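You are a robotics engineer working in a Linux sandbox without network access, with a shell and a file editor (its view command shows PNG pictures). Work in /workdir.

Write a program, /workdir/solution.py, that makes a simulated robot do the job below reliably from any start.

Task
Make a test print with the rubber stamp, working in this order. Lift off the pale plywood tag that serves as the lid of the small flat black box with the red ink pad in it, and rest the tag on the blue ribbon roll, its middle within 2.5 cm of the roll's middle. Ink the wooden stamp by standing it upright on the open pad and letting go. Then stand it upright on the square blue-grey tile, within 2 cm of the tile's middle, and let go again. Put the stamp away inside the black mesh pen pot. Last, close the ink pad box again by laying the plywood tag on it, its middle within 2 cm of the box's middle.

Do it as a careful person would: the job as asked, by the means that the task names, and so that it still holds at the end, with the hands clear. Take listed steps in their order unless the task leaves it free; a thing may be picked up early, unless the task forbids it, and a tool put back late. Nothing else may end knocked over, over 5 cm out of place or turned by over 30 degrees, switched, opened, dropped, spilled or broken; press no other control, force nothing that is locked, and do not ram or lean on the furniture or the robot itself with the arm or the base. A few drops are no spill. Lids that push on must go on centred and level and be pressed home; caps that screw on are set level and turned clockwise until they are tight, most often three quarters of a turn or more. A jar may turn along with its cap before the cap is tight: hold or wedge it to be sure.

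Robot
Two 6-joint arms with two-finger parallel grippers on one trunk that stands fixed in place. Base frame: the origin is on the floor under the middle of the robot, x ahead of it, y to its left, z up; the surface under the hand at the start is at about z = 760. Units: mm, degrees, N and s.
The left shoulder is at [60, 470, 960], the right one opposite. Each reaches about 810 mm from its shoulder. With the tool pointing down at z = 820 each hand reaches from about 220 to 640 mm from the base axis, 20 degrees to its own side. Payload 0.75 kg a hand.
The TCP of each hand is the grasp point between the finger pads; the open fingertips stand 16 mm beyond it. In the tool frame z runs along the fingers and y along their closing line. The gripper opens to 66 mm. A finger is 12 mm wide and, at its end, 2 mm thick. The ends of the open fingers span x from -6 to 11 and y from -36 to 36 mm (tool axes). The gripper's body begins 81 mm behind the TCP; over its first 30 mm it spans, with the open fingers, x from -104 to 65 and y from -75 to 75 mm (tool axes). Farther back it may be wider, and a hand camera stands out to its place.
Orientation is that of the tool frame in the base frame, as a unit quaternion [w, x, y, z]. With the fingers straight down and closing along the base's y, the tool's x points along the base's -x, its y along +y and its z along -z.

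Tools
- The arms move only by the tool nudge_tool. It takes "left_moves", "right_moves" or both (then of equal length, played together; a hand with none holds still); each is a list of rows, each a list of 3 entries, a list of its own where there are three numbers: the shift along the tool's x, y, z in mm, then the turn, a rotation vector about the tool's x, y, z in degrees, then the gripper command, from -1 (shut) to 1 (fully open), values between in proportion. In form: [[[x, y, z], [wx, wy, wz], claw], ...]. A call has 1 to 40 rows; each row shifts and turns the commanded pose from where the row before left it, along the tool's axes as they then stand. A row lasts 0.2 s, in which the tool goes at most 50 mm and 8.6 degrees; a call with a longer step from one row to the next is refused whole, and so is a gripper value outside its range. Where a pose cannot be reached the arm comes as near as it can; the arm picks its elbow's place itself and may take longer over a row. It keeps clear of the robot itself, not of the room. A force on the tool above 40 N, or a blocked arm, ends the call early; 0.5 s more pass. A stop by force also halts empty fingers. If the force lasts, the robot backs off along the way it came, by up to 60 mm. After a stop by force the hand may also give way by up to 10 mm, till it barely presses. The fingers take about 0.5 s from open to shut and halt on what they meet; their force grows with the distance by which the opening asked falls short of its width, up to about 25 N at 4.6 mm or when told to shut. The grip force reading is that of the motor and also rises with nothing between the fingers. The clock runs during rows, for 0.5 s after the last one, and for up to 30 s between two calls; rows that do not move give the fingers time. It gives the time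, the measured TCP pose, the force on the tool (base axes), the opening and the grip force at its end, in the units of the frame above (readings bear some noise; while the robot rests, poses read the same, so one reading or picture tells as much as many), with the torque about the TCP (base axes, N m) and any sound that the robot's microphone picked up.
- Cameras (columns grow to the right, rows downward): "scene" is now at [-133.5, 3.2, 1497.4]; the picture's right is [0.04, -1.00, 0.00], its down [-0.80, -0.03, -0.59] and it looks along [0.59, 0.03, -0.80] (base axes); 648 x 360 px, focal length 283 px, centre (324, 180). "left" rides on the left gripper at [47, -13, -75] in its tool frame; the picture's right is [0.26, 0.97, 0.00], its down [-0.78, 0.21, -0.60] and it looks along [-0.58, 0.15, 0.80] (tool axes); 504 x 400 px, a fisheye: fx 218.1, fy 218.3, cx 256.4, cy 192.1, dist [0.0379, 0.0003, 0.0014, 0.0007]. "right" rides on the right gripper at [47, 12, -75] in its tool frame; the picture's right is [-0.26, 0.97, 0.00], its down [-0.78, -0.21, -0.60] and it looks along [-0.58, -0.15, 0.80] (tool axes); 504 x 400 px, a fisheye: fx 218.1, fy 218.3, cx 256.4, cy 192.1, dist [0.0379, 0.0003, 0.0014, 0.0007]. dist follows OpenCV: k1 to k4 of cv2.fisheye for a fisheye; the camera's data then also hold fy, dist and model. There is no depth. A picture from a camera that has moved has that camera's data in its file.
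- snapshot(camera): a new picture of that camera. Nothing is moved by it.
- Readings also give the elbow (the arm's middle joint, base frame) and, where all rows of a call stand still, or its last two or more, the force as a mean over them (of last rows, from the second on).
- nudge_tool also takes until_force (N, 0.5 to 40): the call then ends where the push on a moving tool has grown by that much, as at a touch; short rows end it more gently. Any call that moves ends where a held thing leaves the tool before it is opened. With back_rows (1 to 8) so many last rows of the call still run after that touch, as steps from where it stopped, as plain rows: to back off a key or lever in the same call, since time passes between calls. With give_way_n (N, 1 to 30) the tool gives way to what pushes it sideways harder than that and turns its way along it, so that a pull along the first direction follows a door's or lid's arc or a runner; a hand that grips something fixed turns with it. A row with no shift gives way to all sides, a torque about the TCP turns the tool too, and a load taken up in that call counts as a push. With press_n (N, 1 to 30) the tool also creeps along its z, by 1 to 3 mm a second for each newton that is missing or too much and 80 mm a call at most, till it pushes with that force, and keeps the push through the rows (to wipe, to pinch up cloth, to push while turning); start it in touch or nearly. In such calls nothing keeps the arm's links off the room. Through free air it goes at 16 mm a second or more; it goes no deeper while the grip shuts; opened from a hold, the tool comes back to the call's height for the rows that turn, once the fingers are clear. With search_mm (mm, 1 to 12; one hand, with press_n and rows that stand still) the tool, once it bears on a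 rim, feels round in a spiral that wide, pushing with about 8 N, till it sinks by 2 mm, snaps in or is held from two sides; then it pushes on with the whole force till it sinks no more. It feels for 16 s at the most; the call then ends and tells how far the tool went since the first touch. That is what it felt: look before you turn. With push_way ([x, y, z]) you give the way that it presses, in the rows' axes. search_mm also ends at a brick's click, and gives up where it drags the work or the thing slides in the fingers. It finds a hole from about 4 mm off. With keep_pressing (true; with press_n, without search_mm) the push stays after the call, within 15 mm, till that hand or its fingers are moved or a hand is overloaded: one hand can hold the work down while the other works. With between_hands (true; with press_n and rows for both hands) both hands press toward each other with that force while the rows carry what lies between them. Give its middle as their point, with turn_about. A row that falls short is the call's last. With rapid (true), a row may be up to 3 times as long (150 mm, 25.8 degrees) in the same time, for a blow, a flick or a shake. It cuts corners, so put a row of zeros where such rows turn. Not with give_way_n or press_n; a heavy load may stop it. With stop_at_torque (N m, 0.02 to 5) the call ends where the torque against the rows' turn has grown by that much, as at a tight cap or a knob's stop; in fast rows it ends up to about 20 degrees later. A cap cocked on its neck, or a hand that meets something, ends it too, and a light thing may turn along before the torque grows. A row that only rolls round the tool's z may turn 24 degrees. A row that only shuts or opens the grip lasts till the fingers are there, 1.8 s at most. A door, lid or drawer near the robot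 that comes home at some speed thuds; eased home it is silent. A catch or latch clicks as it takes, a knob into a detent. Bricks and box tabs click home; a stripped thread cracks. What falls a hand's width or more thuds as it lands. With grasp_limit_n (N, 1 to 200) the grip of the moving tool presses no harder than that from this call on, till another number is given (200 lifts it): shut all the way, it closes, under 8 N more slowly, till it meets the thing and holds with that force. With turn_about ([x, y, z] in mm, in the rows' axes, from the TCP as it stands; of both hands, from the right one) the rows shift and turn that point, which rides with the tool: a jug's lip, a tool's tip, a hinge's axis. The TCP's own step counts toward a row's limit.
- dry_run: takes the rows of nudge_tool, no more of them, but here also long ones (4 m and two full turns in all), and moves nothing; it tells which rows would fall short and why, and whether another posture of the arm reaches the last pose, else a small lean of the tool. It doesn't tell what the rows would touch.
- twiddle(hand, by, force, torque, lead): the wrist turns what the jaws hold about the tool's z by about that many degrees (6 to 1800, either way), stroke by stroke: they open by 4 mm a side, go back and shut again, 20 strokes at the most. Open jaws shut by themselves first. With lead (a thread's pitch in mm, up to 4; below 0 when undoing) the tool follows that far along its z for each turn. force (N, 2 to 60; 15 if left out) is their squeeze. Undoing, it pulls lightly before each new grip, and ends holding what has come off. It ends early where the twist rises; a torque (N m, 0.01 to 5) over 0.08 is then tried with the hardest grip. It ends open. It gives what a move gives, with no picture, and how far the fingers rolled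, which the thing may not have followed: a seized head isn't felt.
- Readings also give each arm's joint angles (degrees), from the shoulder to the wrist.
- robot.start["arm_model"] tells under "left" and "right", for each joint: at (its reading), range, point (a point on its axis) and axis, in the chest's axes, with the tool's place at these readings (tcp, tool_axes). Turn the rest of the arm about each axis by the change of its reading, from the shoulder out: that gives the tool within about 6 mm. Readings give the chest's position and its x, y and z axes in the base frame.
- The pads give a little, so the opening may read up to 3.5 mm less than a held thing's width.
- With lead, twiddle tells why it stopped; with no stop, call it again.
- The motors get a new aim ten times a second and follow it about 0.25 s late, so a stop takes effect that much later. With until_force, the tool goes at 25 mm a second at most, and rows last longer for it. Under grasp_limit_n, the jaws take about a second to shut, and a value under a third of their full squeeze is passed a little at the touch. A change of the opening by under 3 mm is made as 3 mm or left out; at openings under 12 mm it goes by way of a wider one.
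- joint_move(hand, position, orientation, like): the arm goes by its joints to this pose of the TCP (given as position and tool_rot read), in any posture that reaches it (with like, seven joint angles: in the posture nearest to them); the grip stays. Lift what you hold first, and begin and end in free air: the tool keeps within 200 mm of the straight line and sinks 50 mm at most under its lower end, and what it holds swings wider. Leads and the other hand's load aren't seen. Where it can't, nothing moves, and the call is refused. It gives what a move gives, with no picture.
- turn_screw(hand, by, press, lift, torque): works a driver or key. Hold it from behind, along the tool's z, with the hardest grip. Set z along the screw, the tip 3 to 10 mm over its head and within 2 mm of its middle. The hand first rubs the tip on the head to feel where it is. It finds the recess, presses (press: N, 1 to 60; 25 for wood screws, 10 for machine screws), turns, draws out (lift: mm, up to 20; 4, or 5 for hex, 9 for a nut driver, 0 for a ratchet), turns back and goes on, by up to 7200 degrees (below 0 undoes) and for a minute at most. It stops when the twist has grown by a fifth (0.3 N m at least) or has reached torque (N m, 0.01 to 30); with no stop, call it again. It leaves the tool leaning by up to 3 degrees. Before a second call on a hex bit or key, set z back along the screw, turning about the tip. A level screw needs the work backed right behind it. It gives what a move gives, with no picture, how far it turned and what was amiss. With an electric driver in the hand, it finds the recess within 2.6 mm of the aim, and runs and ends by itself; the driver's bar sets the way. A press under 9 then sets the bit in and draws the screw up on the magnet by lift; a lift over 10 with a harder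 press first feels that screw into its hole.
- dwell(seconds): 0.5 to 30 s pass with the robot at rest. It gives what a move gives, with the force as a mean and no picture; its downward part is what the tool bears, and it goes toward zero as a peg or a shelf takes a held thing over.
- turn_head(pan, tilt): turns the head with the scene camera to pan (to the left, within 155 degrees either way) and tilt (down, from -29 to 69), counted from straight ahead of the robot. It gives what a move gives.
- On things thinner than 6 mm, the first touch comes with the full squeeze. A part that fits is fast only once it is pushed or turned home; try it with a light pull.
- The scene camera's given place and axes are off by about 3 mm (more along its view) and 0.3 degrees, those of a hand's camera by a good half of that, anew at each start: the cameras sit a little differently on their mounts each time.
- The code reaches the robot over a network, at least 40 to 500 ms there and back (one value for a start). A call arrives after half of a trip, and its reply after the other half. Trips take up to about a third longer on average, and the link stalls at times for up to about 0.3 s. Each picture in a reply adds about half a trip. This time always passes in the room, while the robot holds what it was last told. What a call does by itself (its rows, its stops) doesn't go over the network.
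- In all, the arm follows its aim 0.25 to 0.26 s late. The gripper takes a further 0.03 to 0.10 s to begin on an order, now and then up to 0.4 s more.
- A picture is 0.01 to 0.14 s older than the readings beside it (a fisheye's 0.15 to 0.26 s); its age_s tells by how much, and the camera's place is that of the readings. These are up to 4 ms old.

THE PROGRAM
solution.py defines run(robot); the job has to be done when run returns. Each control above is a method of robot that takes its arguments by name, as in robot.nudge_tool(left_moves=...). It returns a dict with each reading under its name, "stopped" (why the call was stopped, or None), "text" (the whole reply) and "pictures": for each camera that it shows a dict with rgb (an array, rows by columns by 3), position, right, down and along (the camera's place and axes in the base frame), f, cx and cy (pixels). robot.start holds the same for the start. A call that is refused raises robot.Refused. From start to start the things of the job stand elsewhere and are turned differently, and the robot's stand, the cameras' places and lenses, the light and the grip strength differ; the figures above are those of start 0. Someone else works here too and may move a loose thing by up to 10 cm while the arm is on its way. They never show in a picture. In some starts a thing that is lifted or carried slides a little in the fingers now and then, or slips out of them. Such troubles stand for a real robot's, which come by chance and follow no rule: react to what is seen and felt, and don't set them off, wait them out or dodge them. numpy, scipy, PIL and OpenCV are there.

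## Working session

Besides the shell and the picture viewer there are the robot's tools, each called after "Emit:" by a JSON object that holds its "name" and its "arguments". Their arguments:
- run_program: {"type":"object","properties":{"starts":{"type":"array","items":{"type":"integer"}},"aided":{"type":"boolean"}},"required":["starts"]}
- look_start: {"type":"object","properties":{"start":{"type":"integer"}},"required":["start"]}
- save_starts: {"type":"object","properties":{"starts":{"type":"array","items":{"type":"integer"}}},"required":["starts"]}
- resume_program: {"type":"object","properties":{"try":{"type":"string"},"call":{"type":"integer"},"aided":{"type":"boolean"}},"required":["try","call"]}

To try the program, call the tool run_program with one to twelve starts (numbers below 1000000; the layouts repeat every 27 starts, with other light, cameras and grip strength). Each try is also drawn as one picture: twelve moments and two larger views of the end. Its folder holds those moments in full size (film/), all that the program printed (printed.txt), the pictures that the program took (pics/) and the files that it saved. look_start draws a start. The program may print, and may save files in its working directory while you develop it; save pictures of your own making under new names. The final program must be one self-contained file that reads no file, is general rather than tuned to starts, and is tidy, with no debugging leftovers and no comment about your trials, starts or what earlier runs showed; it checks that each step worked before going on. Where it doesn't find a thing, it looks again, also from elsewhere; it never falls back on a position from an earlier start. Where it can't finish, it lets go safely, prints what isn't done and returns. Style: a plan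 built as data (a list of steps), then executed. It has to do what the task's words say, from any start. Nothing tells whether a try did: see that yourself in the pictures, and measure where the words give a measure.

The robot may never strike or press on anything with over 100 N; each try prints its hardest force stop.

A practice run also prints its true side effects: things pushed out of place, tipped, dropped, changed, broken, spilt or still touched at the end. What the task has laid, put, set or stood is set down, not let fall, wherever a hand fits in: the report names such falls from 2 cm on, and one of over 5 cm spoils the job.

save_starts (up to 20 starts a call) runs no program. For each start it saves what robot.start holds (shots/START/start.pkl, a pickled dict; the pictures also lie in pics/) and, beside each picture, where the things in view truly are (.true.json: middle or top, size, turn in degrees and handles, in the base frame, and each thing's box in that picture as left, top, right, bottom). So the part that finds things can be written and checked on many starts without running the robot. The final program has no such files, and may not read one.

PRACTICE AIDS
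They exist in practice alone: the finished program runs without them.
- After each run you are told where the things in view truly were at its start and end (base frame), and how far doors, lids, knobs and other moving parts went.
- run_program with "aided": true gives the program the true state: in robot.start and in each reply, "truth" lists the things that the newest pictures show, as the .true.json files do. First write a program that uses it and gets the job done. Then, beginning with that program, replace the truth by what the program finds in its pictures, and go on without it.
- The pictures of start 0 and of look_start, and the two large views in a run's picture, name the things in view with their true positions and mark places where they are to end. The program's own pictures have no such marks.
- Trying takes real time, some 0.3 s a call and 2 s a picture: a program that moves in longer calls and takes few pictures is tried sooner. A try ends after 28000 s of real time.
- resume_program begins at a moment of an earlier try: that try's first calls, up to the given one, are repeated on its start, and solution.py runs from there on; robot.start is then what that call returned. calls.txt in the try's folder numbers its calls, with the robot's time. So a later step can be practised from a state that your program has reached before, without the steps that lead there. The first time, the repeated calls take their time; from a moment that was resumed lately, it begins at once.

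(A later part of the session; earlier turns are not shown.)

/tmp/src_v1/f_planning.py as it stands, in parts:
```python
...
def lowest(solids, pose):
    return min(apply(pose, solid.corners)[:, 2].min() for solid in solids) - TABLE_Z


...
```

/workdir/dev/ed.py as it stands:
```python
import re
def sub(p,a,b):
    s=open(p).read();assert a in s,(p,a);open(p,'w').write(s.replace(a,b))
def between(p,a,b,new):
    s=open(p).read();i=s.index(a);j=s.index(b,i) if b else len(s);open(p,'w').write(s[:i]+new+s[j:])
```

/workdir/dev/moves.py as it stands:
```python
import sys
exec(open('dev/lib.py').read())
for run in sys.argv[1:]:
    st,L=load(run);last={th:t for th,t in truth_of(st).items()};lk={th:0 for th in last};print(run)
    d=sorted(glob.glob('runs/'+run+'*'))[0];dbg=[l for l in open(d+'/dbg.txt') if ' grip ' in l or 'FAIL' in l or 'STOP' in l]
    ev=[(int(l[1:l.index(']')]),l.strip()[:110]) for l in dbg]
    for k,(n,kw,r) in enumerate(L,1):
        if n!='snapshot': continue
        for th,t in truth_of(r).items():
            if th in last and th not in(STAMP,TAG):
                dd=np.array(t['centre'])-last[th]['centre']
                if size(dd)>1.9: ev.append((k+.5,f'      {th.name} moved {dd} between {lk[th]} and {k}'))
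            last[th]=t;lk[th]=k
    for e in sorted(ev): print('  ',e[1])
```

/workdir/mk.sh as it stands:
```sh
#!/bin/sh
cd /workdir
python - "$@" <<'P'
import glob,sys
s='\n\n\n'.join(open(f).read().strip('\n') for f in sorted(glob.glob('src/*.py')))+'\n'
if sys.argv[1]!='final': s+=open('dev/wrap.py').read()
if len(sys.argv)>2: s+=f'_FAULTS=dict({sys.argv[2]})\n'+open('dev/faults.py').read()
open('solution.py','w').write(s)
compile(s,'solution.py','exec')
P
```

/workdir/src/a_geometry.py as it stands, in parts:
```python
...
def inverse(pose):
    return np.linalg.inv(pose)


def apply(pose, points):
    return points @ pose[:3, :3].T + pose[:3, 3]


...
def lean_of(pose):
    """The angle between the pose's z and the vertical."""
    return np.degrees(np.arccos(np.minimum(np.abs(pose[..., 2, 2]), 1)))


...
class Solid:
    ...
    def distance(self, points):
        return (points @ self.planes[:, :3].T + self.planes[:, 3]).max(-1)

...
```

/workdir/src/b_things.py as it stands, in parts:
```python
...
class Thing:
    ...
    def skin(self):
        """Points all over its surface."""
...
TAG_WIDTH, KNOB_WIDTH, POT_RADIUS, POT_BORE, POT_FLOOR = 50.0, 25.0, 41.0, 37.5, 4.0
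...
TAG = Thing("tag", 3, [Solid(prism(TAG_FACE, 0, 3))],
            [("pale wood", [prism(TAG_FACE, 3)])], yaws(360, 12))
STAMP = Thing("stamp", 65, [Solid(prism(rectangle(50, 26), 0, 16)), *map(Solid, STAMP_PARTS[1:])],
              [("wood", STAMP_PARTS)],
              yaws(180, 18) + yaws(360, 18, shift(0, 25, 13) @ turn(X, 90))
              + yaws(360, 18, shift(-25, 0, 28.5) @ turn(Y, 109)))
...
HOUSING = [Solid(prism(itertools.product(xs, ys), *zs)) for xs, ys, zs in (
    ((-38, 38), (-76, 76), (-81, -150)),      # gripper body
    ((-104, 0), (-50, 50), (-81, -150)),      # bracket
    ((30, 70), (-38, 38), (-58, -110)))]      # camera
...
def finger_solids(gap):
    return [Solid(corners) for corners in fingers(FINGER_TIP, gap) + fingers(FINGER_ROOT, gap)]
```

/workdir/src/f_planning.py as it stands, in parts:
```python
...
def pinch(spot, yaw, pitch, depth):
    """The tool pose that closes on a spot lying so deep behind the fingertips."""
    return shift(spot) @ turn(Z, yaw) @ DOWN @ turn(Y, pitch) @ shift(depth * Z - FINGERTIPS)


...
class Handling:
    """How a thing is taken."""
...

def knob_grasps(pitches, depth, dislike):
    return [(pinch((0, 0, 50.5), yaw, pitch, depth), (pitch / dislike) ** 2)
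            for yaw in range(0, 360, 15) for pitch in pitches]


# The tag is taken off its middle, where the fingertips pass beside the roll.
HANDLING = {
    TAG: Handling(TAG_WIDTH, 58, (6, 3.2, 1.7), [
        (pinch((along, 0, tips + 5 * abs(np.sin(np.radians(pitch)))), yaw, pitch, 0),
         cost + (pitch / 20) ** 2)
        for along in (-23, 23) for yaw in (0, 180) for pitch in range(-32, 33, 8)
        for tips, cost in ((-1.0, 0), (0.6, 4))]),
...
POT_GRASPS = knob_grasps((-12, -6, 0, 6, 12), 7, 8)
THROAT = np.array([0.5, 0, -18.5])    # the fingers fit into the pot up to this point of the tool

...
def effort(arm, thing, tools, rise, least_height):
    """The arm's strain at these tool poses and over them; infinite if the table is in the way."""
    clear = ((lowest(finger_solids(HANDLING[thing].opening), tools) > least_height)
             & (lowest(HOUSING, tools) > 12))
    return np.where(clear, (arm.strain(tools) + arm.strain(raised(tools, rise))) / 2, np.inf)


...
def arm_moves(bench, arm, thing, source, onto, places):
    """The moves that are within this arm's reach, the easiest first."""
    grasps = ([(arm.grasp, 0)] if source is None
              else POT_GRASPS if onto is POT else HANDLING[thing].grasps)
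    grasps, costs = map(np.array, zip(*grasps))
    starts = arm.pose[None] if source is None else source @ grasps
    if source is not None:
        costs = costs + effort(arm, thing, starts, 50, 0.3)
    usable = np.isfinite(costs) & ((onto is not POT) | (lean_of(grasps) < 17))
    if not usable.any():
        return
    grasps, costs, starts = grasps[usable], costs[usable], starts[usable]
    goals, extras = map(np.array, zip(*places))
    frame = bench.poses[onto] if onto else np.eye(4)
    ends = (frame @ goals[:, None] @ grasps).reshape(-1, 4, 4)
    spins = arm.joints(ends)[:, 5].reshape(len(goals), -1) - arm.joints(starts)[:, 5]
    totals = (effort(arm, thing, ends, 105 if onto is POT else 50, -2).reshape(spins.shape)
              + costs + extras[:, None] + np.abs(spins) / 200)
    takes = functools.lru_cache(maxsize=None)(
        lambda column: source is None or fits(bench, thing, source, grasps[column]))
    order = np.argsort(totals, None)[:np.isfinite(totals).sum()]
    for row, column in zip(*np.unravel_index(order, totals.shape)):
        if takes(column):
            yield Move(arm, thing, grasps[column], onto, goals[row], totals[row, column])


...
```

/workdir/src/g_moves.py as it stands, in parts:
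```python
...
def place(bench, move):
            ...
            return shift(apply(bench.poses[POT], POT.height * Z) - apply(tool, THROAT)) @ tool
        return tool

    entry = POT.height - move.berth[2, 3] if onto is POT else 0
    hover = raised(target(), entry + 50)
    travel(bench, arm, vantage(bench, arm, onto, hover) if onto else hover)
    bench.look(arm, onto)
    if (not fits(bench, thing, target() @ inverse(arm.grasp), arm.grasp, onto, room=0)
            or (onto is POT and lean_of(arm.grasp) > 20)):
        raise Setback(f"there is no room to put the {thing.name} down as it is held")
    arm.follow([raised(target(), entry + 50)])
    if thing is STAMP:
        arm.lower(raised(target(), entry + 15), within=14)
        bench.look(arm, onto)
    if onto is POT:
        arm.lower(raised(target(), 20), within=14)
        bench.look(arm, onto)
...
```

```bash
cd /workdir && cat > /tmp/e.py <<'E'
exec(open('dev/ed.py').read())
p='src/f_planning.py'
between(p,'# The tag is taken off','THROAT =','''def edge_grasps():
    """The tag is best taken off its middle, where the fingertips pass beside the roll."""
    return [(pinch((along, 0, tips + 5 * abs(np.sin(np.radians(pitch)))), yaw, pitch, 0),
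             along_cost + tips_cost + (pitch / 20) ** 2)
            for along, along_cost in ((-23, 0), (23, 0), (-29, 5), (0, 5), (37, 5))
            for tips, tips_cost in ((-1.0, 0), (0.6, 4))
            for yaw in (0, 180) for pitch in range(-40, 41, 8)]


HANDLING = {
    TAG: Handling(TAG_WIDTH, 58, (6, 3.2, 1.7), edge_grasps()),
    STAMP: Handling(KNOB_WIDTH, 50, (3.2, 7, 5), knob_grasps(range(-120, 121, 10), 10, 25)),
}
# For the pot the knob is held near the fingertips, so that the stamp reaches far down.
POT_GRASPS = knob_grasps(range(-18, 19, 6), 7, 8)
POT_LEAN = 20    # the most that the fingers may lean in the pot
''')
sub(p,'lean_of(grasps) < 17','lean_of(grasps) < POT_LEAN')
sub('src/g_moves.py','lean_of(arm.grasp) > 20','lean_of(arm.grasp) > POT_LEAN + 3')
E
python /tmp/e.py; (python dev/t17.py move 6; python dev/t17.py tag 3 ) > /tmp/o1 2>&1 & (python dev/t17.py side 3; python dev/t17.py end 2) > /tmp/o2 2>&1; wait; cat /tmp/o1 /tmp/o2
```

```text
23 ink pad box [493.  -8.] z [0. 0. 1.] room 10 4.0s NONE tag->ribbon roll
move 1 of 162 fail; slowest 3.9731245040893555
24 tag [336.  -4.] z [0. 0. 1.] room 4 4.9s NONE tag->ribbon roll
tag 1 of 81 fail; slowest 4.8513147830963135
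2 stamp [376.  18.] z [1.  0.2 0. ] room 13 1.0s NONE stamp->pen pot
6 stamp [437. 121.] z [-0.9  0.4  0. ] room 36 1.2s NONE stamp->pen pot
18 stamp [369.  74.] z [ 1.  -0.2  0. ] room 16 0.8s NONE stamp->pen pot
25 stamp [335.  -3.] z [1.  0.1 0. ] room 3 1.8s NONE stamp->ink pad box
4 stamp [358. -51.] z [0.1 1.  0. ] room 7 2.0s NONE stamp->tile
8 stamp [439. 123.] z [-0.9 -0.5  0. ] room 6 1.5s NONE stamp->pen pot
18 stamp [ 380. -105.] z [ 1.  -0.3  0. ] room 5 1.5s NONE stamp->tile
21 stamp [475. -59.] z [0.2 1.  0. ] room 16 0.9s NONE stamp->tile
0 stamp [360. -63.] z [0.9 0.3 0. ] room 2 1.2s NONE stamp->pen pot
8 stamp [ 543. -120.] z [-1.  -0.3  0. ] room 2 0.9s NONE stamp->tile
23 stamp [ 451. -122.] z [0.8 0.6 0. ] room 5 0.5s NONE stamp->pen pot
side 11 of 81 fail; slowest 2.144246816635132
2 stamp [427.  31.] z [ 0.3  0.9 -0.3] room 20 0.9s NONE stamp->pen pot
4 stamp [499. -71.] z [ 0.3  0.9 -0.3] room 18 0.2s NONE stamp->pen pot
9 stamp [402. -21.] z [ 0.9  0.2 -0.3] room 17 0.4s NONE stamp->tile
12 stamp [ 377. -194.] z [ 0.9 -0.2 -0.3] room 2 1.2s NONE stamp->ink pad box
14 stamp [509. -70.] z [-0.7 -0.6 -0.3] room 6 0.5s NONE stamp->tile
26 stamp [465.  97.] z [-0.9  0.1 -0.3] room 3 1.1s NONE stamp->pen pot
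0 stamp [ 493. -165.] z [-0.9  0.1 -0.3] room 16 0.8s NONE stamp->tile
2 stamp [ 469. -140.] z [-0.6  0.8 -0.3] room 6 1.4s NONE stamp->tile
4 stamp [503. -27.] z [ 0.2  0.9 -0.3] room 14 0.2s NONE stamp->pen pot
6 stamp [ 372. -135.] z [ 0.5 -0.8 -0.3] room 7 1.0s NONE stamp->tile
10 stamp [ 523. -155.] z [-0.5  0.8 -0.3] room 9 1.0s NONE stamp->tile
17 stamp [ 346. -112.] z [ 0.3  0.9 -0.3] room 11 1.2s NONE stamp->ink pad box
19 stamp [382. -55.] z [ 0.9 -0.  -0.3] room 12 0.8s NONE stamp->ink pad box
22 stamp [335. -28.] z [ 0.6  0.7 -0.3] room 17 1.4s NONE stamp->pen pot
end 14 of 54 fail; slowest 1.9481687545776367
```

```bash
cd /workdir && cat > /tmp/e.py <<'E'
exec(open('dev/ed.py').read())
p='src/f_planning.py'
between(p,'def knob_grasps','def edge_grasps','''def knob_grasps(pitches, depth, dislike):
    """Grasps from all round, but for those in which the hand would meet the stamp's block."""
    grasps = [(pinch((0, 0, 50.5), yaw, pitch, depth), (min(abs(pitch), 90) / dislike) ** 2)
              for yaw in range(0, 360, 15) for pitch in pitches]
    block = STAMP.skin[STAMP.skin[:, 2] < 17]
    return [(grasp, cost) for grasp, cost in grasps
            if all(solid.distance(apply(inverse(grasp), block)).min() > 1
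                   for solid in finger_solids(KNOB_WIDTH) + HOUSING)]


''')
sub(p,'Handling(KNOB_WIDTH, 50, (3.2, 7, 5), knob_grasps(range(-120, 121, 10), 10, 25))','Handling(KNOB_WIDTH, 42, (3.2, 5.5, 5), knob_grasps(range(-150, 151, 10), 10, 25))')
E
python /tmp/e.py; (python dev/t17.py side 3 ) > /tmp/o1 2>&1 & (python dev/t17.py end 2) > /tmp/o2 2>&1; wait; cat /tmp/o1 /tmp/o2;  python dev/t17.py side 1 v
```

```text
2 stamp [376.  18.] z [1.  0.2 0. ] room 13 0.9s NONE stamp->pen pot
6 stamp [437. 121.] z [-0.9  0.4  0. ] room 36 1.3s NONE stamp->pen pot
25 stamp [335.  -3.] z [1.  0.1 0. ] room 3 1.9s NONE stamp->ink pad box
4 stamp [358. -51.] z [0.1 1.  0. ] room 7 1.7s NONE stamp->tile
8 stamp [439. 123.] z [-0.9 -0.5  0. ] room 6 1.3s NONE stamp->pen pot
18 stamp [ 380. -105.] z [ 1.  -0.3  0. ] room 5 1.5s NONE stamp->tile
0 stamp [360. -63.] z [0.9 0.3 0. ] room 2 0.8s NONE stamp->pen pot
8 stamp [ 543. -120.] z [-1.  -0.3  0. ] room 2 0.9s NONE stamp->tile
23 stamp [ 451. -122.] z [0.8 0.6 0. ] room 5 0.3s NONE stamp->pen pot
side 9 of 81 fail; slowest 2.5039591789245605
2 stamp [427.  31.] z [ 0.3  0.9 -0.3] room 20 1.2s NONE stamp->pen pot
8 stamp [448.   9.] z [-0.3  0.9 -0.3] room 16 4.3s l*c45p80l71 l*c45p80l71 l*c45p80l71 l*c45p80l71 l*c45p80l71 LOOP
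14 stamp [509. -70.] z [-0.7 -0.6 -0.3] room 6 0.6s NONE stamp->tile
26 stamp [465.  97.] z [-0.9  0.1 -0.3] room 3 0.8s NONE stamp->pen pot
0 stamp [ 493. -165.] z [-0.9  0.1 -0.3] room 16 0.8s NONE stamp->tile
2 stamp [ 469. -140.] z [-0.6  0.8 -0.3] room 6 1.5s NONE stamp->tile
6 stamp [ 372. -135.] z [ 0.5 -0.8 -0.3] room 7 1.3s NONE stamp->tile
10 stamp [ 523. -155.] z [-0.5  0.8 -0.3] room 9 1.1s NONE stamp->tile
17 stamp [ 346. -112.] z [ 0.3  0.9 -0.3] room 11 1.2s NONE stamp->ink pad box
19 stamp [382. -55.] z [ 0.9 -0.  -0.3] room 12 1.5s NONE stamp->ink pad box
end 10 of 54 fail; slowest 4.268862247467041
0 stamp [ 492. -196.] z [-0.2  1.   0. ] room 5 0.0s rc10p70l0
1 stamp [ 423. -214.] z [-0.9  0.4  0. ] room 4 0.0s rc6p50l0
2 stamp [376.  18.] z [1.  0.2 0. ] room 13 0.8s NONE stamp->pen pot
3 stamp [547. -93.] z [-0.2 -1.   0. ] room 16 0.3s r*c5p50l0 lc0p0l0
4 stamp [482. -40.] z [ 1.  -0.3  0. ] room 8 0.7s r*c46p60l90 r*c6p50l0 lc0p0l0
5 stamp [ 331. -177.] z [-0.2 -1.   0. ] room 30 0.0s rc7p50l0
6 stamp [437. 121.] z [-0.9  0.4  0. ] room 36 0.8s NONE stamp->pen pot
7 stamp [315. -52.] z [ 0.7 -0.7  0. ] room 7 0.4s r*c6p50l0 lc0p0l0
8 stamp [415.  23.] z [0.9 0.4 0. ] room 20 1.1s r*c46p60l90 l*c5p50l0 lc0p0l0
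9 stamp [423.   8.] z [ 0.2 -1.   0. ] room 8 0.0s rc5p50l0
10 stamp [ 430. -221.] z [-0.4  0.9  0. ] room 30 0.0s rc6p50l0
11 stamp [ 382. -105.] z [-1.   0.1  0. ] room 31 0.0s rc6p50l0
12 stamp [ 301. -231.] z [-0.4  0.9  0. ] room 37 0.7s r*c15p70l18 rc0p0l0
13 stamp [411. -41.] z [1.  0.1 0. ] room 18 0.3s r*c45p60l90 rc6p50l0
14 stamp [ 434. -135.] z [ 1.  -0.2  0. ] room 22 0.0s rc12p70l0
15 stamp [392. -10.] z [ 0.1 -1.   0. ] room 27 0.0s rc6p50l0
16 stamp [ 396. -134.] z [-0.9 -0.4  0. ] room 31 0.0s rc7p50l0
17 stamp [495. -33.] z [0.6 0.8 0. ] room 1 0.8s r*c46p60l90 r*c5p50l0 lc0p0l0
18 stamp [369.  74.] z [ 1.  -0.2  0. ] room 16 0.3s l*c18p80l18 lc0p0l0
19 stamp [ 348. -170.] z [1.  0.1 0. ] room 22 0.3s r*c6p50l0 lc0p0l0
20 stamp [323. -54.] z [ 1. -0.  0.] room 13 0.5s r*c43p80l90 rc6p50l0
21 stamp [341. -10.] z [ 1.  -0.2  0. ] room 23 0.0s rc13p70l0
22 stamp [ 358. -159.] z [0.7 0.7 0. ] room 27 0.0s rc10p70l0
23 stamp [ 408. -182.] z [0.4 0.9 0. ] room 3 0.3s r*c14p70l18 lc0p0l0
24 stamp [438. 103.] z [-0.3 -0.9  0. ] room 11 0.3s r*c5p50l0 lc0p0l0
25 stamp [335.  -3.] z [1.  0.1 0. ] room 3 1.3s NONE stamp->ink pad box
26 stamp [466.   1.] z [ 0.7 -0.7  0. ] room 5 0.5s l*c46p60l90 l*c5p50l0 lc0p0l0
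side 3 of 27 fail; slowest 1.2779209613800049
```

```bash
cd /workdir && cat > /tmp/e.py <<'E'
exec(open('dev/ed.py').read())
p='src/f_planning.py'
sub(p,'''             & (lowest(HOUSING, tools) > 12))''','''             & (lowest(HOUSING, tools) > 12) & (lean_of(tools) < 53))''')
E
python /tmp/e.py; python dev/t17.py side 2 | tail -1; ./mk.sh dev "tag=0.5,stamp=0.25,topple=0.0,move=0.2,slide=0.3,most=2"
```

```text
side 6 of 54 fail; slowest 1.3622214794158936
```

Emit:
{"name": "run_program", "arguments": {"starts": [0,4,9,13], "aided": true}}

```text
start 0: the program ran to its end; ended at 405 s after 253 calls; force stops 0; side effects: tag was dropped, not set down; picture: runs/012_start0/film.png
truly, at the start (base frame, mm): plywood gift tag middle [430.0, -100.0, 776.0], turned 0.0 degrees; ribbon roll middle [288.0, 43.0, 772.0], turned 159.0 degrees; rubber stamp middle [397.0, -252.0, 792.0], turned -90.0 degrees; ink pad middle [430.0, -100.0, 767.0], turned 0.0 degrees; drip tile middle [493.0, -249.0, 763.0], turned -180.0 degrees; pen pot middle [300.0, 149.0, 809.0], turned -162.0 degrees; ribbon end middle [261.0, 35.0, 773.0], its own corners [[261.0, 53.0, 760.0], [267.0, 17.0, 760.0], [268.0, 17.0, 785.0], [261.0, 53.0, 785.0]], 18% lying open; ribbon offcut middle [576.0, -348.0, 761.0], its own corners [[560.0, -338.0, 762.0], [566.0, -358.0, 762.0], [590.0, -353.0, 761.0], [588.0, -345.0, 761.0]], 100% lying open; sponge middle [545.0, -430.0, 776.0]; hot glue stick middle [658.0, -445.0, 767.0], turned 0.0 degrees; hot glue stick middle [672.0, -445.0, 767.0], turned 0.0 degrees; glue stick tray middle [680.0, -445.0, 768.0], turned -90.0 degrees; hot glue stick middle [686.0, -445.0, 767.0], turned 0.0 degrees; flower heart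 middle [526.0, 329.0, 766.0], turned -7.0 degrees; ribbon flower middle [618.0, 94.0, 775.0], turned -90.0 degrees
truly, at the end (base frame, mm): plywood gift tag middle [430.0, -98.0, 776.0], turned 2.0 degrees; ribbon roll middle [288.0, 43.0, 772.0], turned 159.0 degrees; rubber stamp middle [298.0, 147.0, 796.0], turned 57.0 degrees; ink pad middle [431.0, -98.0, 767.0], turned 0.0 degrees; drip tile middle [493.0, -249.0, 763.0], turned -180.0 degrees; pen pot middle [300.0, 150.0, 809.0], turned -161.0 degrees; glued petal middle [597.0, 485.0, 965.0], its own corners [[600.0, 493.0, 958.0], [593.0, 493.0, 977.0], [593.0, 477.0, 977.0], [600.0, 477.0, 958.0]], 44% lying open; sponge middle [545.0, -430.0, 776.0]; flower heart middle [526.0, 329.0, 766.0], turned -7.0 degrees; finished flower middle [621.0, 485.0, 868.0], turned -90.0 degrees; glued petal middle [636.0, 485.0, 967.0], its own corners [[633.0, 477.0, 959.0], [639.0, 477.0, 979.0], [638.0, 493.0, 979.0], [633.0, 493.0, 959.0]], 38% lying open; ribbon offcut middle [576.0, -348.0, 761.0], its own corners [[560.0, -338.0, 762.0], [566.0, -358.0, 762.0], [590.0, -353.0, 761.0], [588.0, -345.0, 761.0]], 100% lying open; flower heart middle [566.0, 298.0, 766.0], turned 0.0 degrees; ribbon end middle [261.0, 35.0, 773.0], its own corners [[261.0, 53.0, 760.0], [267.0, 17.0, 760.0], [268.0, 17.0, 785.0], [261.0, 53.0, 785.0]], 16% lying open; hot glue stick middle [658.0, -445.0, 767.0], turned 0.0 degrees; hot glue stick middle [672.0, -445.0, 767.0], turned 0.0 degrees
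(practice: dropping the tag from 87 mm at [366. -47.])
Setback: the tag slipped out of the fingers
Setback: no hand can take the tag to the ribbon roll
(practice: belief of grasp shifted by [-4. -0.  1.])
Done: lift the tag off the box and rest it on the ribbon roll
(practice: belief of ink pad box shifted by [ -4. -38.   0.])
Setback: the ink pad box is not where it was
Done: ink the stamp by standing it on the pad
(practice: belief of stamp shifted by [-36.  14.   0.])
Setback: the stamp is not where it was
(practice: belief of grasp shifted by [ -5.   0. -14.])
(practice: dropping the stamp from 60 mm at [ 444. -133.])
Setback: the stamp slipped out of the fingers
Done: stand the stamp on the tile
Done: put the stamp into the pen pot
Done: close the box with the tag

start 4: the program ran to its end; ended at 354 s after 234 calls; force stops 0; side effects: none; picture: runs/012_start4/film.png
truly, at the start (base frame, mm): plywood gift tag middle [430.0, 0.0, 776.0], turned 0.0 degrees; ribbon roll middle [269.0, 128.0, 772.0], turned -149.0 degrees; rubber stamp middle [274.0, -156.0, 792.0], turned -90.0 degrees; ink pad middle [430.0, 0.0, 767.0], turned 0.0 degrees; drip tile middle [411.0, -110.0, 763.0], turned 109.0 degrees; pen pot middle [453.0, 97.0, 809.0], turned -27.0 degrees; ribbon end middle [259.0, 102.0, 773.0], its own corners [[244.0, 113.0, 760.0], [277.0, 96.0, 760.0], [277.0, 96.0, 785.0], [244.0, 113.0, 785.0]], 18% lying open
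truly, at the end (base frame, mm): plywood gift tag middle [434.0, 7.0, 776.0], turned -3.0 degrees; ribbon roll middle [273.0, 130.0, 772.0], turned -152.0 degrees; rubber stamp middle [545.0, 119.0, 796.0], turned -150.0 degrees; ink pad middle [432.0, 8.0, 767.0], turned -3.0 degrees; drip tile middle [411.0, -110.0, 763.0], turned 109.0 degrees; pen pot middle [546.0, 119.0, 809.0], turned -26.0 degrees; flower heart middle [526.0, 429.0, 766.0], turned -7.0 degrees; sponge middle [545.0, -330.0, 776.0]; flower heart middle [566.0, 398.0, 766.0], turned 0.0 degrees; ribbon end middle [261.0, 105.0, 773.0], its own corners [[247.0, 117.0, 760.0], [279.0, 98.0, 760.0], [279.0, 98.0, 785.0], [247.0, 117.0, 785.0]], 17% lying open; glue gun plug middle [570.0, -650.0, 803.0], turned -90.0 degrees; hot glue stick middle [658.0, -345.0, 767.0], turned 0.0 degrees; hot glue stick middle [672.0, -345.0, 767.0], turned 0.0 degrees
truly, parts that move: lamp head turns from 0 (shut) to 55 (open) degrees: 0 at the start, 0 to 0 on the way, 0 at the end
Setback: the tag slipped out of the fingers
(practice: belief of tag shifted by [ 98. -11.   0.])
Setback: the tag is not where it was
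(practice: belief of grasp shifted by [ -6.   0. -13.])
(practice: dropping the tag from 78 mm at [348.  58.])
Setback: the tag slipped out of the fingers
(practice: belief of ribbon roll shifted by [51. -8.  0.])
(practice: dropping the tag from 62 mm at [428.  65.])
Setback: the tag slipped out of the fingers
Done: lift the tag off the box and rest it on the ribbon roll
Done: ink the stamp by standing it on the pad
Done: stand the stamp on the tile
(practice: belief of grasp shifted by [ 4. -2.  9.])
Done: put the stamp into the pen pot
Done: close the box with the tag

start 9: the program ran to its end; ended at 375 s after 245 calls; force stops 0; side effects: none; picture: runs/012_start9/film.png
truly, at the start (base frame, mm): plywood gift tag middle [430.0, 50.0, 776.0], turned 0.0 degrees; ribbon roll middle [295.0, 114.0, 772.0], turned -79.0 degrees; rubber stamp middle [327.0, -77.0, 792.0], turned -90.0 degrees; ink pad middle [430.0, 50.0, 767.0], turned 0.0 degrees; drip tile middle [499.0, -64.0, 763.0], turned -36.0 degrees; pen pot middle [438.0, 308.0, 809.0], turned 45.0 degrees; ribbon end middle [316.0, 96.0, 773.0], its own corners [[301.0, 85.0, 760.0], [328.0, 110.0, 760.0], [328.0, 111.0, 785.0], [301.0, 85.0, 785.0]], 15% lying open; ribbon offcut middle [576.0, -199.0, 761.0], its own corners [[560.0, -189.0, 762.0], [565.0, -208.0, 762.0], [590.0, -203.0, 761.0], [588.0, -195.0, 761.0]], 100% lying open; sponge middle [545.0, -280.0, 776.0]; flower heart middle [526.0, 479.0, 766.0], turned -7.0 degrees; flower heart middle [566.0, 448.0, 766.0], turned 0.0 degrees; ribbon flower middle [618.0, 244.0, 775.0], turned -90.0 degrees; lamp head middle [762.0, 337.0, 1133.0], turned to 0.0 degrees (shut 0.0, open 55.0); ribbon petal middle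 [675.0, 161.0, 762.0], its own corners [[674.0, 173.0, 761.0], [667.0, 155.0, 762.0], [679.0, 153.0, 761.0], [684.0, 166.0, 761.0]], 100% lying open; glued petal middle [695.0, 246.0, 773.0], its own corners [[683.0, 228.0, 767.0], [710.0, 255.0, 773.0], [692.0, 251.0, 780.0], [681.0, 238.0, 776.0]], 81% lying open
truly, at the end (base frame, mm): plywood gift tag middle [432.0, 51.0, 776.0], turned -1.0 degrees; ribbon roll middle [295.0, 115.0, 772.0], turned -78.0 degrees; rubber stamp middle [437.0, 309.0, 796.0], turned 23.0 degrees; ink pad middle [432.0, 50.0, 767.0], turned -1.0 degrees; drip tile middle [500.0, -64.0, 763.0], turned -36.0 degrees; pen pot middle [436.0, 308.0, 809.0], turned 45.0 degrees; flower heart middle [526.0, 479.0, 766.0], turned -7.0 degrees; sponge middle [545.0, -280.0, 776.0]; flower heart middle [566.0, 448.0, 766.0], turned 0.0 degrees; ribbon end middle [316.0, 97.0, 773.0], its own corners [[301.0, 87.0, 760.0], [328.0, 112.0, 760.0], [328.0, 112.0, 785.0], [301.0, 87.0, 785.0]], 17% lying open; glued petal middle [636.0, 635.0, 967.0], its own corners [[633.0, 627.0, 959.0], [639.0, 627.0, 979.0], [638.0, 643.0, 979.0], [633.0, 643.0, 959.0]], 38% lying open; hot glue stick middle [658.0, -295.0, 767.0], turned 0.0 degrees
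truly, parts that move: lamp head turns from 0 (shut) to 55 (open) degrees: 0 at the start, 0 to 0 on the way, 0 at the end
(practice: belief of ribbon roll shifted by [42.  5.  0.])
(practice: belief of grasp shifted by [  7.  -0. -12.])
Setback: the ribbon roll is not where it was
Done: lift the tag off the box and rest it on the ribbon roll
(practice: belief of ink pad box shifted by [-84.  52.   0.])
Setback: no hand can take the stamp to the ink pad box
Done: ink the stamp by standing it on the pad
Done: stand the stamp on the tile
(practice: dropping the stamp from 50 mm at [438. -39.])
Setback: the stamp slipped out of the fingers
(practice: belief of grasp shifted by [5. 3. 9.])
Done: put the stamp into the pen pot
(practice: dropping the tag from 69 mm at [329. 101.])
Setback: the tag slipped out of the fingers
Setback: the fingers missed the tag
Done: close the box with the tag

start 13: the program ran to its end; ended at 302 s after 195 calls; force stops 0; side effects: none; picture: runs/012_start13/film.png
truly, at the start (base frame, mm): plywood gift tag middle [430.0, 50.0, 776.0], turned 0.0 degrees; ribbon roll middle [307.0, 105.0, 772.0], turned -57.0 degrees; rubber stamp middle [378.0, -145.0, 792.0], turned -90.0 degrees; ink pad middle [430.0, 50.0, 767.0], turned 0.0 degrees; drip tile middle [506.0, -103.0, 763.0], turned -120.0 degrees; pen pot middle [440.0, 281.0, 809.0], turned -135.0 degrees; ribbon end middle [333.0, 96.0, 773.0], its own corners [[323.0, 80.0, 760.0], [339.0, 114.0, 760.0], [339.0, 114.0, 785.0], [323.0, 80.0, 785.0]], 16% lying open; sponge middle [545.0, -280.0, 776.0]; ribbon offcut middle [576.0, -198.0, 761.0], its own corners [[560.0, -188.0, 762.0], [566.0, -208.0, 762.0], [590.0, -203.0, 761.0], [588.0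, -195.0, 761.0]], 100% lying open; flower heart middle [526.0, 479.0, 766.0], turned -7.0 degrees; ribbon flower middle [618.0, 244.0, 775.0], turned -90.0 degrees; lamp head middle [762.0, 337.0, 1133.0], turned to 0.0 degrees (shut 0.0, open 55.0); flower heart middle [566.0, 448.0, 766.0], turned 0.0 degrees
truly, at the end (base frame, mm): plywood gift tag middle [429.0, 49.0, 776.0], turned -1.0 degrees; ribbon roll middle [307.0, 105.0, 772.0], turned -57.0 degrees; rubber stamp middle [439.0, 284.0, 796.0], turned 21.0 degrees; ink pad middle [430.0, 50.0, 767.0], turned -1.0 degrees; drip tile middle [506.0, -103.0, 763.0], turned -120.0 degrees; pen pot middle [437.0, 282.0, 809.0], turned -136.0 degrees; flower heart middle [526.0, 479.0, 766.0], turned -7.0 degrees; sponge middle [545.0, -280.0, 776.0]; flower heart middle [566.0, 448.0, 766.0], turned 0.0 degrees; ribbon end middle [333.0, 96.0, 773.0], its own corners [[322.0, 81.0, 760.0], [339.0, 114.0, 760.0], [338.0, 114.0, 785.0], [322.0, 81.0, 785.0]], 16% lying open; finished flower middle [621.0, 635.0, 868.0], turned -90.0 degrees; glued petal middle [636.0, 635.0, 967.0], its own corners [[633.0, 627.0, 959.0], [639.0, 627.0, 979.0], [638.0, 643.0, 979.0], [633.0, 643.0, 959.0]], 38% lying open; glued petal middle [633.0, 658.0, 955.0], its own corners [[636.0, 647.0, 951.0], [645.0, 660.0, 965.0], [632.0, 670.0, 964.0], [623.0, 657.0, 950.0]], 78% lying open; hot glue stick middle [658.0, -295.0, 767.0], turned 0.0 degrees
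truly, parts that move: lamp head turns from 0 (shut) to 55 (open) degrees: 0 at the start, 0 to 0 on the way, 0 at the end
Done: lift the tag off the box and rest it on the ribbon roll
Done: ink the stamp by standing it on the pad
(practice: belief of grasp shifted by [-4.  5.  2.])
Done: stand the stamp on the tile
(practice: dropping the stamp from 124 mm at [351.  63.])
Setback: the stamp slipped out of the fingers
(practice: belief of grasp shifted by [ -1.  -2. -10.])
Done: put the stamp into the pen pot
(practice: belief of ink pad box shifted by [14.  6.  0.])
Done: close the box with the tag
```

```bash
cd /workdir && ls && ls runs | tail -20 && wc -l src/*.py && cat mk.sh
```

```text
dev
mk.sh
pics
runs
shots
solution.py
src
start0
summ.py
v
010_start105
010_start106
010_start107
010_start40
011_start200
011_start201
011_start202
011_start203
011_start204
011_start205
011_start206
011_start207
011_start208
011_start209
011_start210
011_start211
012_start0
012_start13
012_start4
012_start9
  150 src/a_geometry.py
   95 src/b_things.py
  283 src/c_vision.py
  191 src/d_arm.py
   96 src/e_bench.py
  176 src/f_planning.py
  268 src/g_moves.py
 1259 total
#!/bin/sh
cd /workdir
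python - "$@" <<'P'
import glob,sys
s='\n\n\n'.join(open(f).read().strip('\n') for f in sorted(glob.glob('src/*.py')))+'\n'
if sys.argv[1]!='final': s+=open('dev/wrap.py').read()
if len(sys.argv)>2: s+=f'_FAULTS=dict({sys.argv[2]})\n'+open('dev/faults.py').read()
open('solution.py','w').write(s)
compile(s,'solution.py','exec')
P
```

```bash
cd /workdir && cat runs/012_start4/printed.txt | head -80; ls runs/012_start4; python dev/moves.py 012_start4 012_start0
```

```text
Setback: the tag slipped out of the fingers
(practice: belief of tag shifted by [ 98. -11.   0.])
Setback: the tag is not where it was
(practice: belief of grasp shifted by [ -6.   0. -13.])
(practice: dropping the tag from 78 mm at [348.  58.])
Setback: the tag slipped out of the fingers
(practice: belief of ribbon roll shifted by [51. -8.  0.])
(practice: dropping the tag from 62 mm at [428.  65.])
Setback: the tag slipped out of the fingers
Done: lift the tag off the box and rest it on the ribbon roll
Done: ink the stamp by standing it on the pad
Done: stand the stamp on the tile
(practice: belief of grasp shifted by [ 4. -2.  9.])
Done: put the stamp into the pen pot
Done: close the box with the tag
calls.txt
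dbg.txt
film
film.png
log.pkl
pics
printed.txt
solution.py
st.pkl
012_start4
         pen pot moved [87. 20.  0.] between 6 and 8
         pen pot moved [6. 2. 0.] between 8 and 12
   [18]   grip 0 48.8 [410.8   1.6 790.7]
   [19] STOPPED stopped in row 7 (left hand): the held thing left the tool; the commanded pose is now the measure
   [20]   grip 25.0 25.1 [408.4   6.1 831. ]
         ink pad box moved [1. 3. 0.] between 17 and 21
   [38]   grip 0 48.8 [403.5   6.5 790.9]
   [42]   grip 25.0 25.1 [352.2  66.5 863.8]
         ink pad box moved [-1.  4.  0.] between 37 and 43
   [57]   grip 0 48.8 [441.4  59.1 786. ]
   [61]   grip 25.0 25.1 [432.9  70.  852.6]
   [77]   grip 0 49.2 [397.6  82.8 777.4]
   [89]   grip 57.0 57.1 [258.2 138.  798.1]
   [104]   grip 0 23.4 [ 275.4 -151.5  818. ]
   [117]   grip 39.0 39.3 [439.6   4.9 824.9]
         ink pad box moved [2. 0. 0.] between 110 and 119
   [132]   grip 0 23.1 [437.7   7.3 831.7]
   [145]   grip 39.0 38.6 [ 414.1 -107.   819.3]
   [160]   grip 0 22.8 [ 416.6 -108.3  821. ]
   [172]   grip 39.0 39.3 [281.3 -48.6 814.1]
   [188]   grip 0 23.4 [281.2 -52.7 817.3]
   [203]   grip 29.0 29.4 [554.8 117.5 841. ]
   [219]   grip 0 49.2 [258.1 142.8 801.1]
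         ribbon roll moved [4. 3. 0.] between 218 and 222
   [230]   grip 57.0 57.1 [416.2   7.6 791.4]
         ink pad box moved [-1.  2.  0.] between 222 and 232
012_start0
   [17]   grip 0 49.0 [412.6 -93.4 789.9]
   [21]   grip 25.0 25.0 [374.9 -38.4 865.4]
         ink pad box moved [ 0. -2.  0.] between 16 and 22
   [42]   grip 0 49.1 [400.4 -76.3 792.4]
         ink pad box moved [0. 4. 0.] between 41 and 45
   [53]   grip 57.0 57.1 [265.4  34.1 798.7]
   [69]   grip 0 23.4 [ 399.5 -238.3  814.8]
   [83]   grip 39.0 39.4 [433.8 -88.4 826.8]
   [104]   grip 0 24.2 [431.6 -84.7 831.8]
   [108]   grip 25.0 25.1 [ 444.6 -120.3  876.9]
   [123]   grip 0 23.9 [ 353.9 -236.   778.6]
   [135]   grip 39.0 38.9 [381.4 -13.2 781.4]
   [150]   grip 0 23.7 [380.3 -16.9 780.5]
   [164]   grip 39.0 38.6 [ 500.9 -240.1  814.6]
   [179]   grip 0 23.3 [ 500.5 -229.3  821.8]
   [192]   grip 39.0 39.4 [332.9 -22.2 813.4]
   [207]   grip 0 24.3 [333.2 -26.8 819. ]
   [223]   grip 29.0 29.2 [296.4 155.  838.6]
   [238]   grip 0 49.0 [266.2  38.6 800.7]
   [249]   grip 57.0 56.9 [411.2 -88.2 788.4]
```

```bash
cd /workdir && head -30 runs/012_start4/calls.txt; head -60 runs/012_start4/dbg.txt
```

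```text
1 4.0 s nudge_tool
2 4.1 s snapshot
3 7.9 s nudge_tool
4 8.0 s snapshot
5 9.3 s turn_head
6 9.4 s snapshot
7 16.2 s nudge_tool
8 16.3 s snapshot
9 18.5 s nudge_tool
10 20.1 s nudge_tool
11 21.0 s nudge_tool
12 21.1 s snapshot
13 22.7 s nudge_tool
14 23.7 s nudge_tool
15 24.6 s nudge_tool
16 25.6 s nudge_tool
17 25.6 s snapshot
18 27.6 s nudge_tool
19 30.0 s nudge_tool
20 32.1 s nudge_tool
21 32.2 s snapshot
22 38.6 s nudge_tool
23 38.7 s snapshot
24 45.4 s nudge_tool
25 45.4 s snapshot
26 52.2 s nudge_tool
27 52.2 s snapshot
28 58.8 s nudge_tool
29 58.8 s snapshot
30 61.1 s nudge_tool
[2] calib fing:99/148 [ 44.9 -14.5 -74.2]
[4] calib fing:100/148 [ 49.7  10.9 -79.4]
[6] survey ribb [274.2 129.2 760. ] y-3 l0 | tile [ 417.6 -108.6  760. ] y21 l0 | pen  [461.4  99.4 760. ] y1 l0 | tag [435.    1.7 775. ] y-1 l0 | ink  [433.6  -0.9 760. ] y-2 l0 | stam [ 277.2 -155.1  760. ] y89 l0
[6] PLAN left tag -> ribbon roll cost 0.6 grasp [-21.8   0.   16.5] lean 8 [ 0.  0. 25.] y-15 l0
[8] handnote pen ? [461.4  99.4 760. ] y1 l0
[8]  look left tag ribb:4/8 tile:195/198 pen :26/192 tag:176/177 ink :154/288 x5 err [ 2.4  9.4  3.8 -2.1  3.2  1.3] [433.1   2.7 775. ] y1 l0
[11]   lower [ 0.3 -2.4 13.7 -0.5 -0.  -0.1] lead [ 0.1 -2.4  7.4]
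[12] handnote pen ? [461.4  99.4 760. ] y1 l0
[12]  look left tag tile:114/115 pen :7/110 tag:175/177 ink :119/170 x1 err [ 2.1  8.3  3.6 -1.3  3.5  1.9] [431.6   2.7 775. ] y1 l0
[16]   lower [-0.4  0.1 -0.7 -0.4  0.3  0. ] lead [-1.1 -3.1  6.1]
[17]  look left tag tile:48/50 pen :5/50 tag:169/177 ink :85/128 x1 err [ 2.4  7.8  3.6 -1.3  3.8  1.8] [432.    2.3 775. ] y1 l0
[18]   grip 0 48.8 [410.8   1.6 790.7]
[19] STOPPED stopped in row 7 (left hand): the held thing left the tool; the commanded pose is now the measured one
[19] Setback: the tag slipped out of the fingers
[20]   grip 25.0 25.1 [408.4   6.1 831. ]
[21] handnote ribb? [274.2 129.2 760. ] y-3 l0 | tag [424.8   7.9 775. ] y3 l0
[23] survey ribb [274.2 129.2 760. ] y-3 l0 | tile [ 415.  -108.7  760. ] y20 l0 | pen  [555.8 122.1 760. ] y-1 l0 | ink  [432.3   2.5 760. ] y1 l0 | stam [ 277.2 -155.1  760. ] y89 l0
[23] (practice: belief of tag shifted by [ 98. -11.   0.])
[23] PLAN left tag -> ribbon roll cost 2.5 grasp [-26.5   0.   17.5] lean 24 [ 0.  0. 25.] y-15 l0
[25] handnote tag [422.5   3.5 775. ] y2 l0
[25]  look left tag tile:75/75 pen :231/263 ink :63/147 tag:0/177 x6 err [0. 0. 0. 0. 0. 0.] [422.5   3.5 775. ] y2 l0
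[25] Setback: the tag is not where it was
[27] survey ribb [274.2 129.2 760. ] y-3 l0 | tile [ 415.  -108.7  760. ] y20 l0 | pen  [555.8 122.1 760. ] y-1 l0 | ink  [432.3   2.5 760. ] y1 l0 | stam [ 277.2 -155.1  760. ] y89 l0
[27] PLAN left tag -> ribbon roll cost 0.3 grasp [-21.8   0.   16.5] lean 8 [ 0.  0. 25.] y-15 l0
[29]  look left tag ribb:44/44 tile:196/198 pen :162/175 ink :123/225 tag:164/177 x5 err [ 2.1  7.3  4.8 -1.6  3.2 -0.2] [425.4   6.4 775. ] y1 l0
[32]   lower [-0.2 -0.8 11.3 -0.8 -0.4  0.1] lead [ 1.8 -2.1 10.3]
[33]  look left tag tile:104/105 pen :164/171 ink :83/114 tag:177/177 x1 err [ 3.2  7.2  3.9 -1.2  3.3  0.1] [425.6   6.6 775. ] y1 l0
[36]   lower [-0.2 -0.1  0.8 -0.5 -0.5  0.1] lead [ 1.5 -2.4  9.5]
[37]  look left tag tile:46/48 pen :166/174 ink :59/71 tag:170/177 x1 err [ 3.5  7.5  3.3 -1.   3.6  0.2] [425.6   6.7 775.1] y1 l0
[38]   grip 0 48.8 [403.5   6.5 790.9]
[39] (practice: belief of grasp shifted by [ -6.   0. -13.])
[39] (practice: dropping the tag from 78 mm at [348.  58.])
[41] Setback: the tag slipped out of the fingers
[42]   grip 25.0 25.1 [352.2  66.5 863.8]
[43] handnote ribb [272.4 129.1 760. ] y-5 l0 | tag [416.7  62.3 768.5] y-23 l11
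[43] (practice: belief of ribbon roll shifted by [51. -8.  0.])
[43] PLAN left tag -> ribbon roll cost 0.2 grasp [24.2  0.  16.5] lean 8 [ 0.  0. 25.] y-45 l0
[45]  look left tag tile:170/171 pen :125/136 ink :294/315 tag:173/174 x1 err [ 5.7  5.8  4.2 -1.8  3.   0.1] [418.7  66.  768.3] y-23 l12
[48]   lower [ 1.  -0.5  4.6 -0.3  0.  -0.1] lead [-0.8 -0.4  6.7]
[49]  look left tag tile:135/137 pen :115/122 ink :230/247 tag:149/152 x1 err [ 6.2  5.3  5.2 -1.6  3.3  0.3] [418.7  66.4 768.7] y-23 l12
[55]   lower [ 0.8 -0.7  1.3 -0.8 -0.7  0.3] lead [ 3.8 -2.7 14.4]
[56]  look left tag tile:50/53 pen :109/140 ink :183/211 tag:141/148 x1 err [ 6.   5.4  4.  -1.5  2.8  0.4] [418.4  66.4 767.6] y-22 l10
[57]   grip 0 48.8 [441.4  59.1 786. ]
[58] (practice: dropping the tag from 62 mm at [428.  65.])
[60] Setback: the tag slipped out of the fingers
[61]   grip 25.0 25.1 [432.9  70.  852.6]
[62] handnote ribb? [323.6 121.4 760. ] y4 l0 | tag [416.1  75.9 760. ] y-18 l0
[64] survey ribb [274.1 128.7 760. ] y0 l0 | tile [ 411.7 -108.6  760. ] y19 l0 | pen  [552.1 117.5 759.9] y1 l0 | ink  [433.5   5.5 760. ] y-4 l0 | stam [ 277.2 -155.1  760. ] y89 l0
[64] PLAN left tag -> ribbon roll cost 4.0 grasp [-19.5   0.   17.1] lean 0 [ 0.  0. 25.] y-30 l0
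[66]  look left tag tile:64/66 pen :215/220 ink :225/233 tag:177/177 x1 err [ 3.6  5.7  5.3 -1.7  3.5  0.1] [415.6  76.1 760. ] y-18 l0
[69]   lower [ 0.3 -0.8 11.3 -0.5 -0.3  0.2] lead [ 2.9 -2.5 10.3]
[70]  look left tag tile:9/12 pen :221/234 ink :91/115 tag:174/177 x1 err [ 4.3  5.7  4.5 -1.6  3.4  0.2] [415.7  76.  760. ] y-19 l0
[75]   lower [-0.4  0.6  0.9 -0.6 -0.5  0.2] lead [ 2.8 -2.1 14.4]
[76]  look left tag pen :119/133 ink :68/111 tag:173/177 x1 err [ 4.   5.5  3.9 -1.3  2.9  0.3] [415.4  76.3 760. ] y-19 l0
[77]   grip 0 49.2 [397.6  82.8 777.4]
[80]  load tag:156/162 gap 49.2 grasp [-19.2   0.1  17.3] z [  0.5  -0.1 -57.3]
[80]  look left ribbon roll ribb:96/107 ink :113/170 x1 err [ 3.9  6.5  0.5 -1.7  2.5  0.5] [274.5 129.8 760. ] y2 l0
[88]   lower [ 0.3 -0.9 -3.2 -1.  -0.7 -0.1] lead [ 2.3 -4.1 12.1]
[89]   grip 57.0 57.1 [258.2 138.  798.1]
[91]  look left tag ribb:30/93 ink :157/243 tag:176/177 x1 err [ 2.2  7.9  2.8 -0.9  2.7  0.6] [275.1 129.8 785. ] y-29 l0
```

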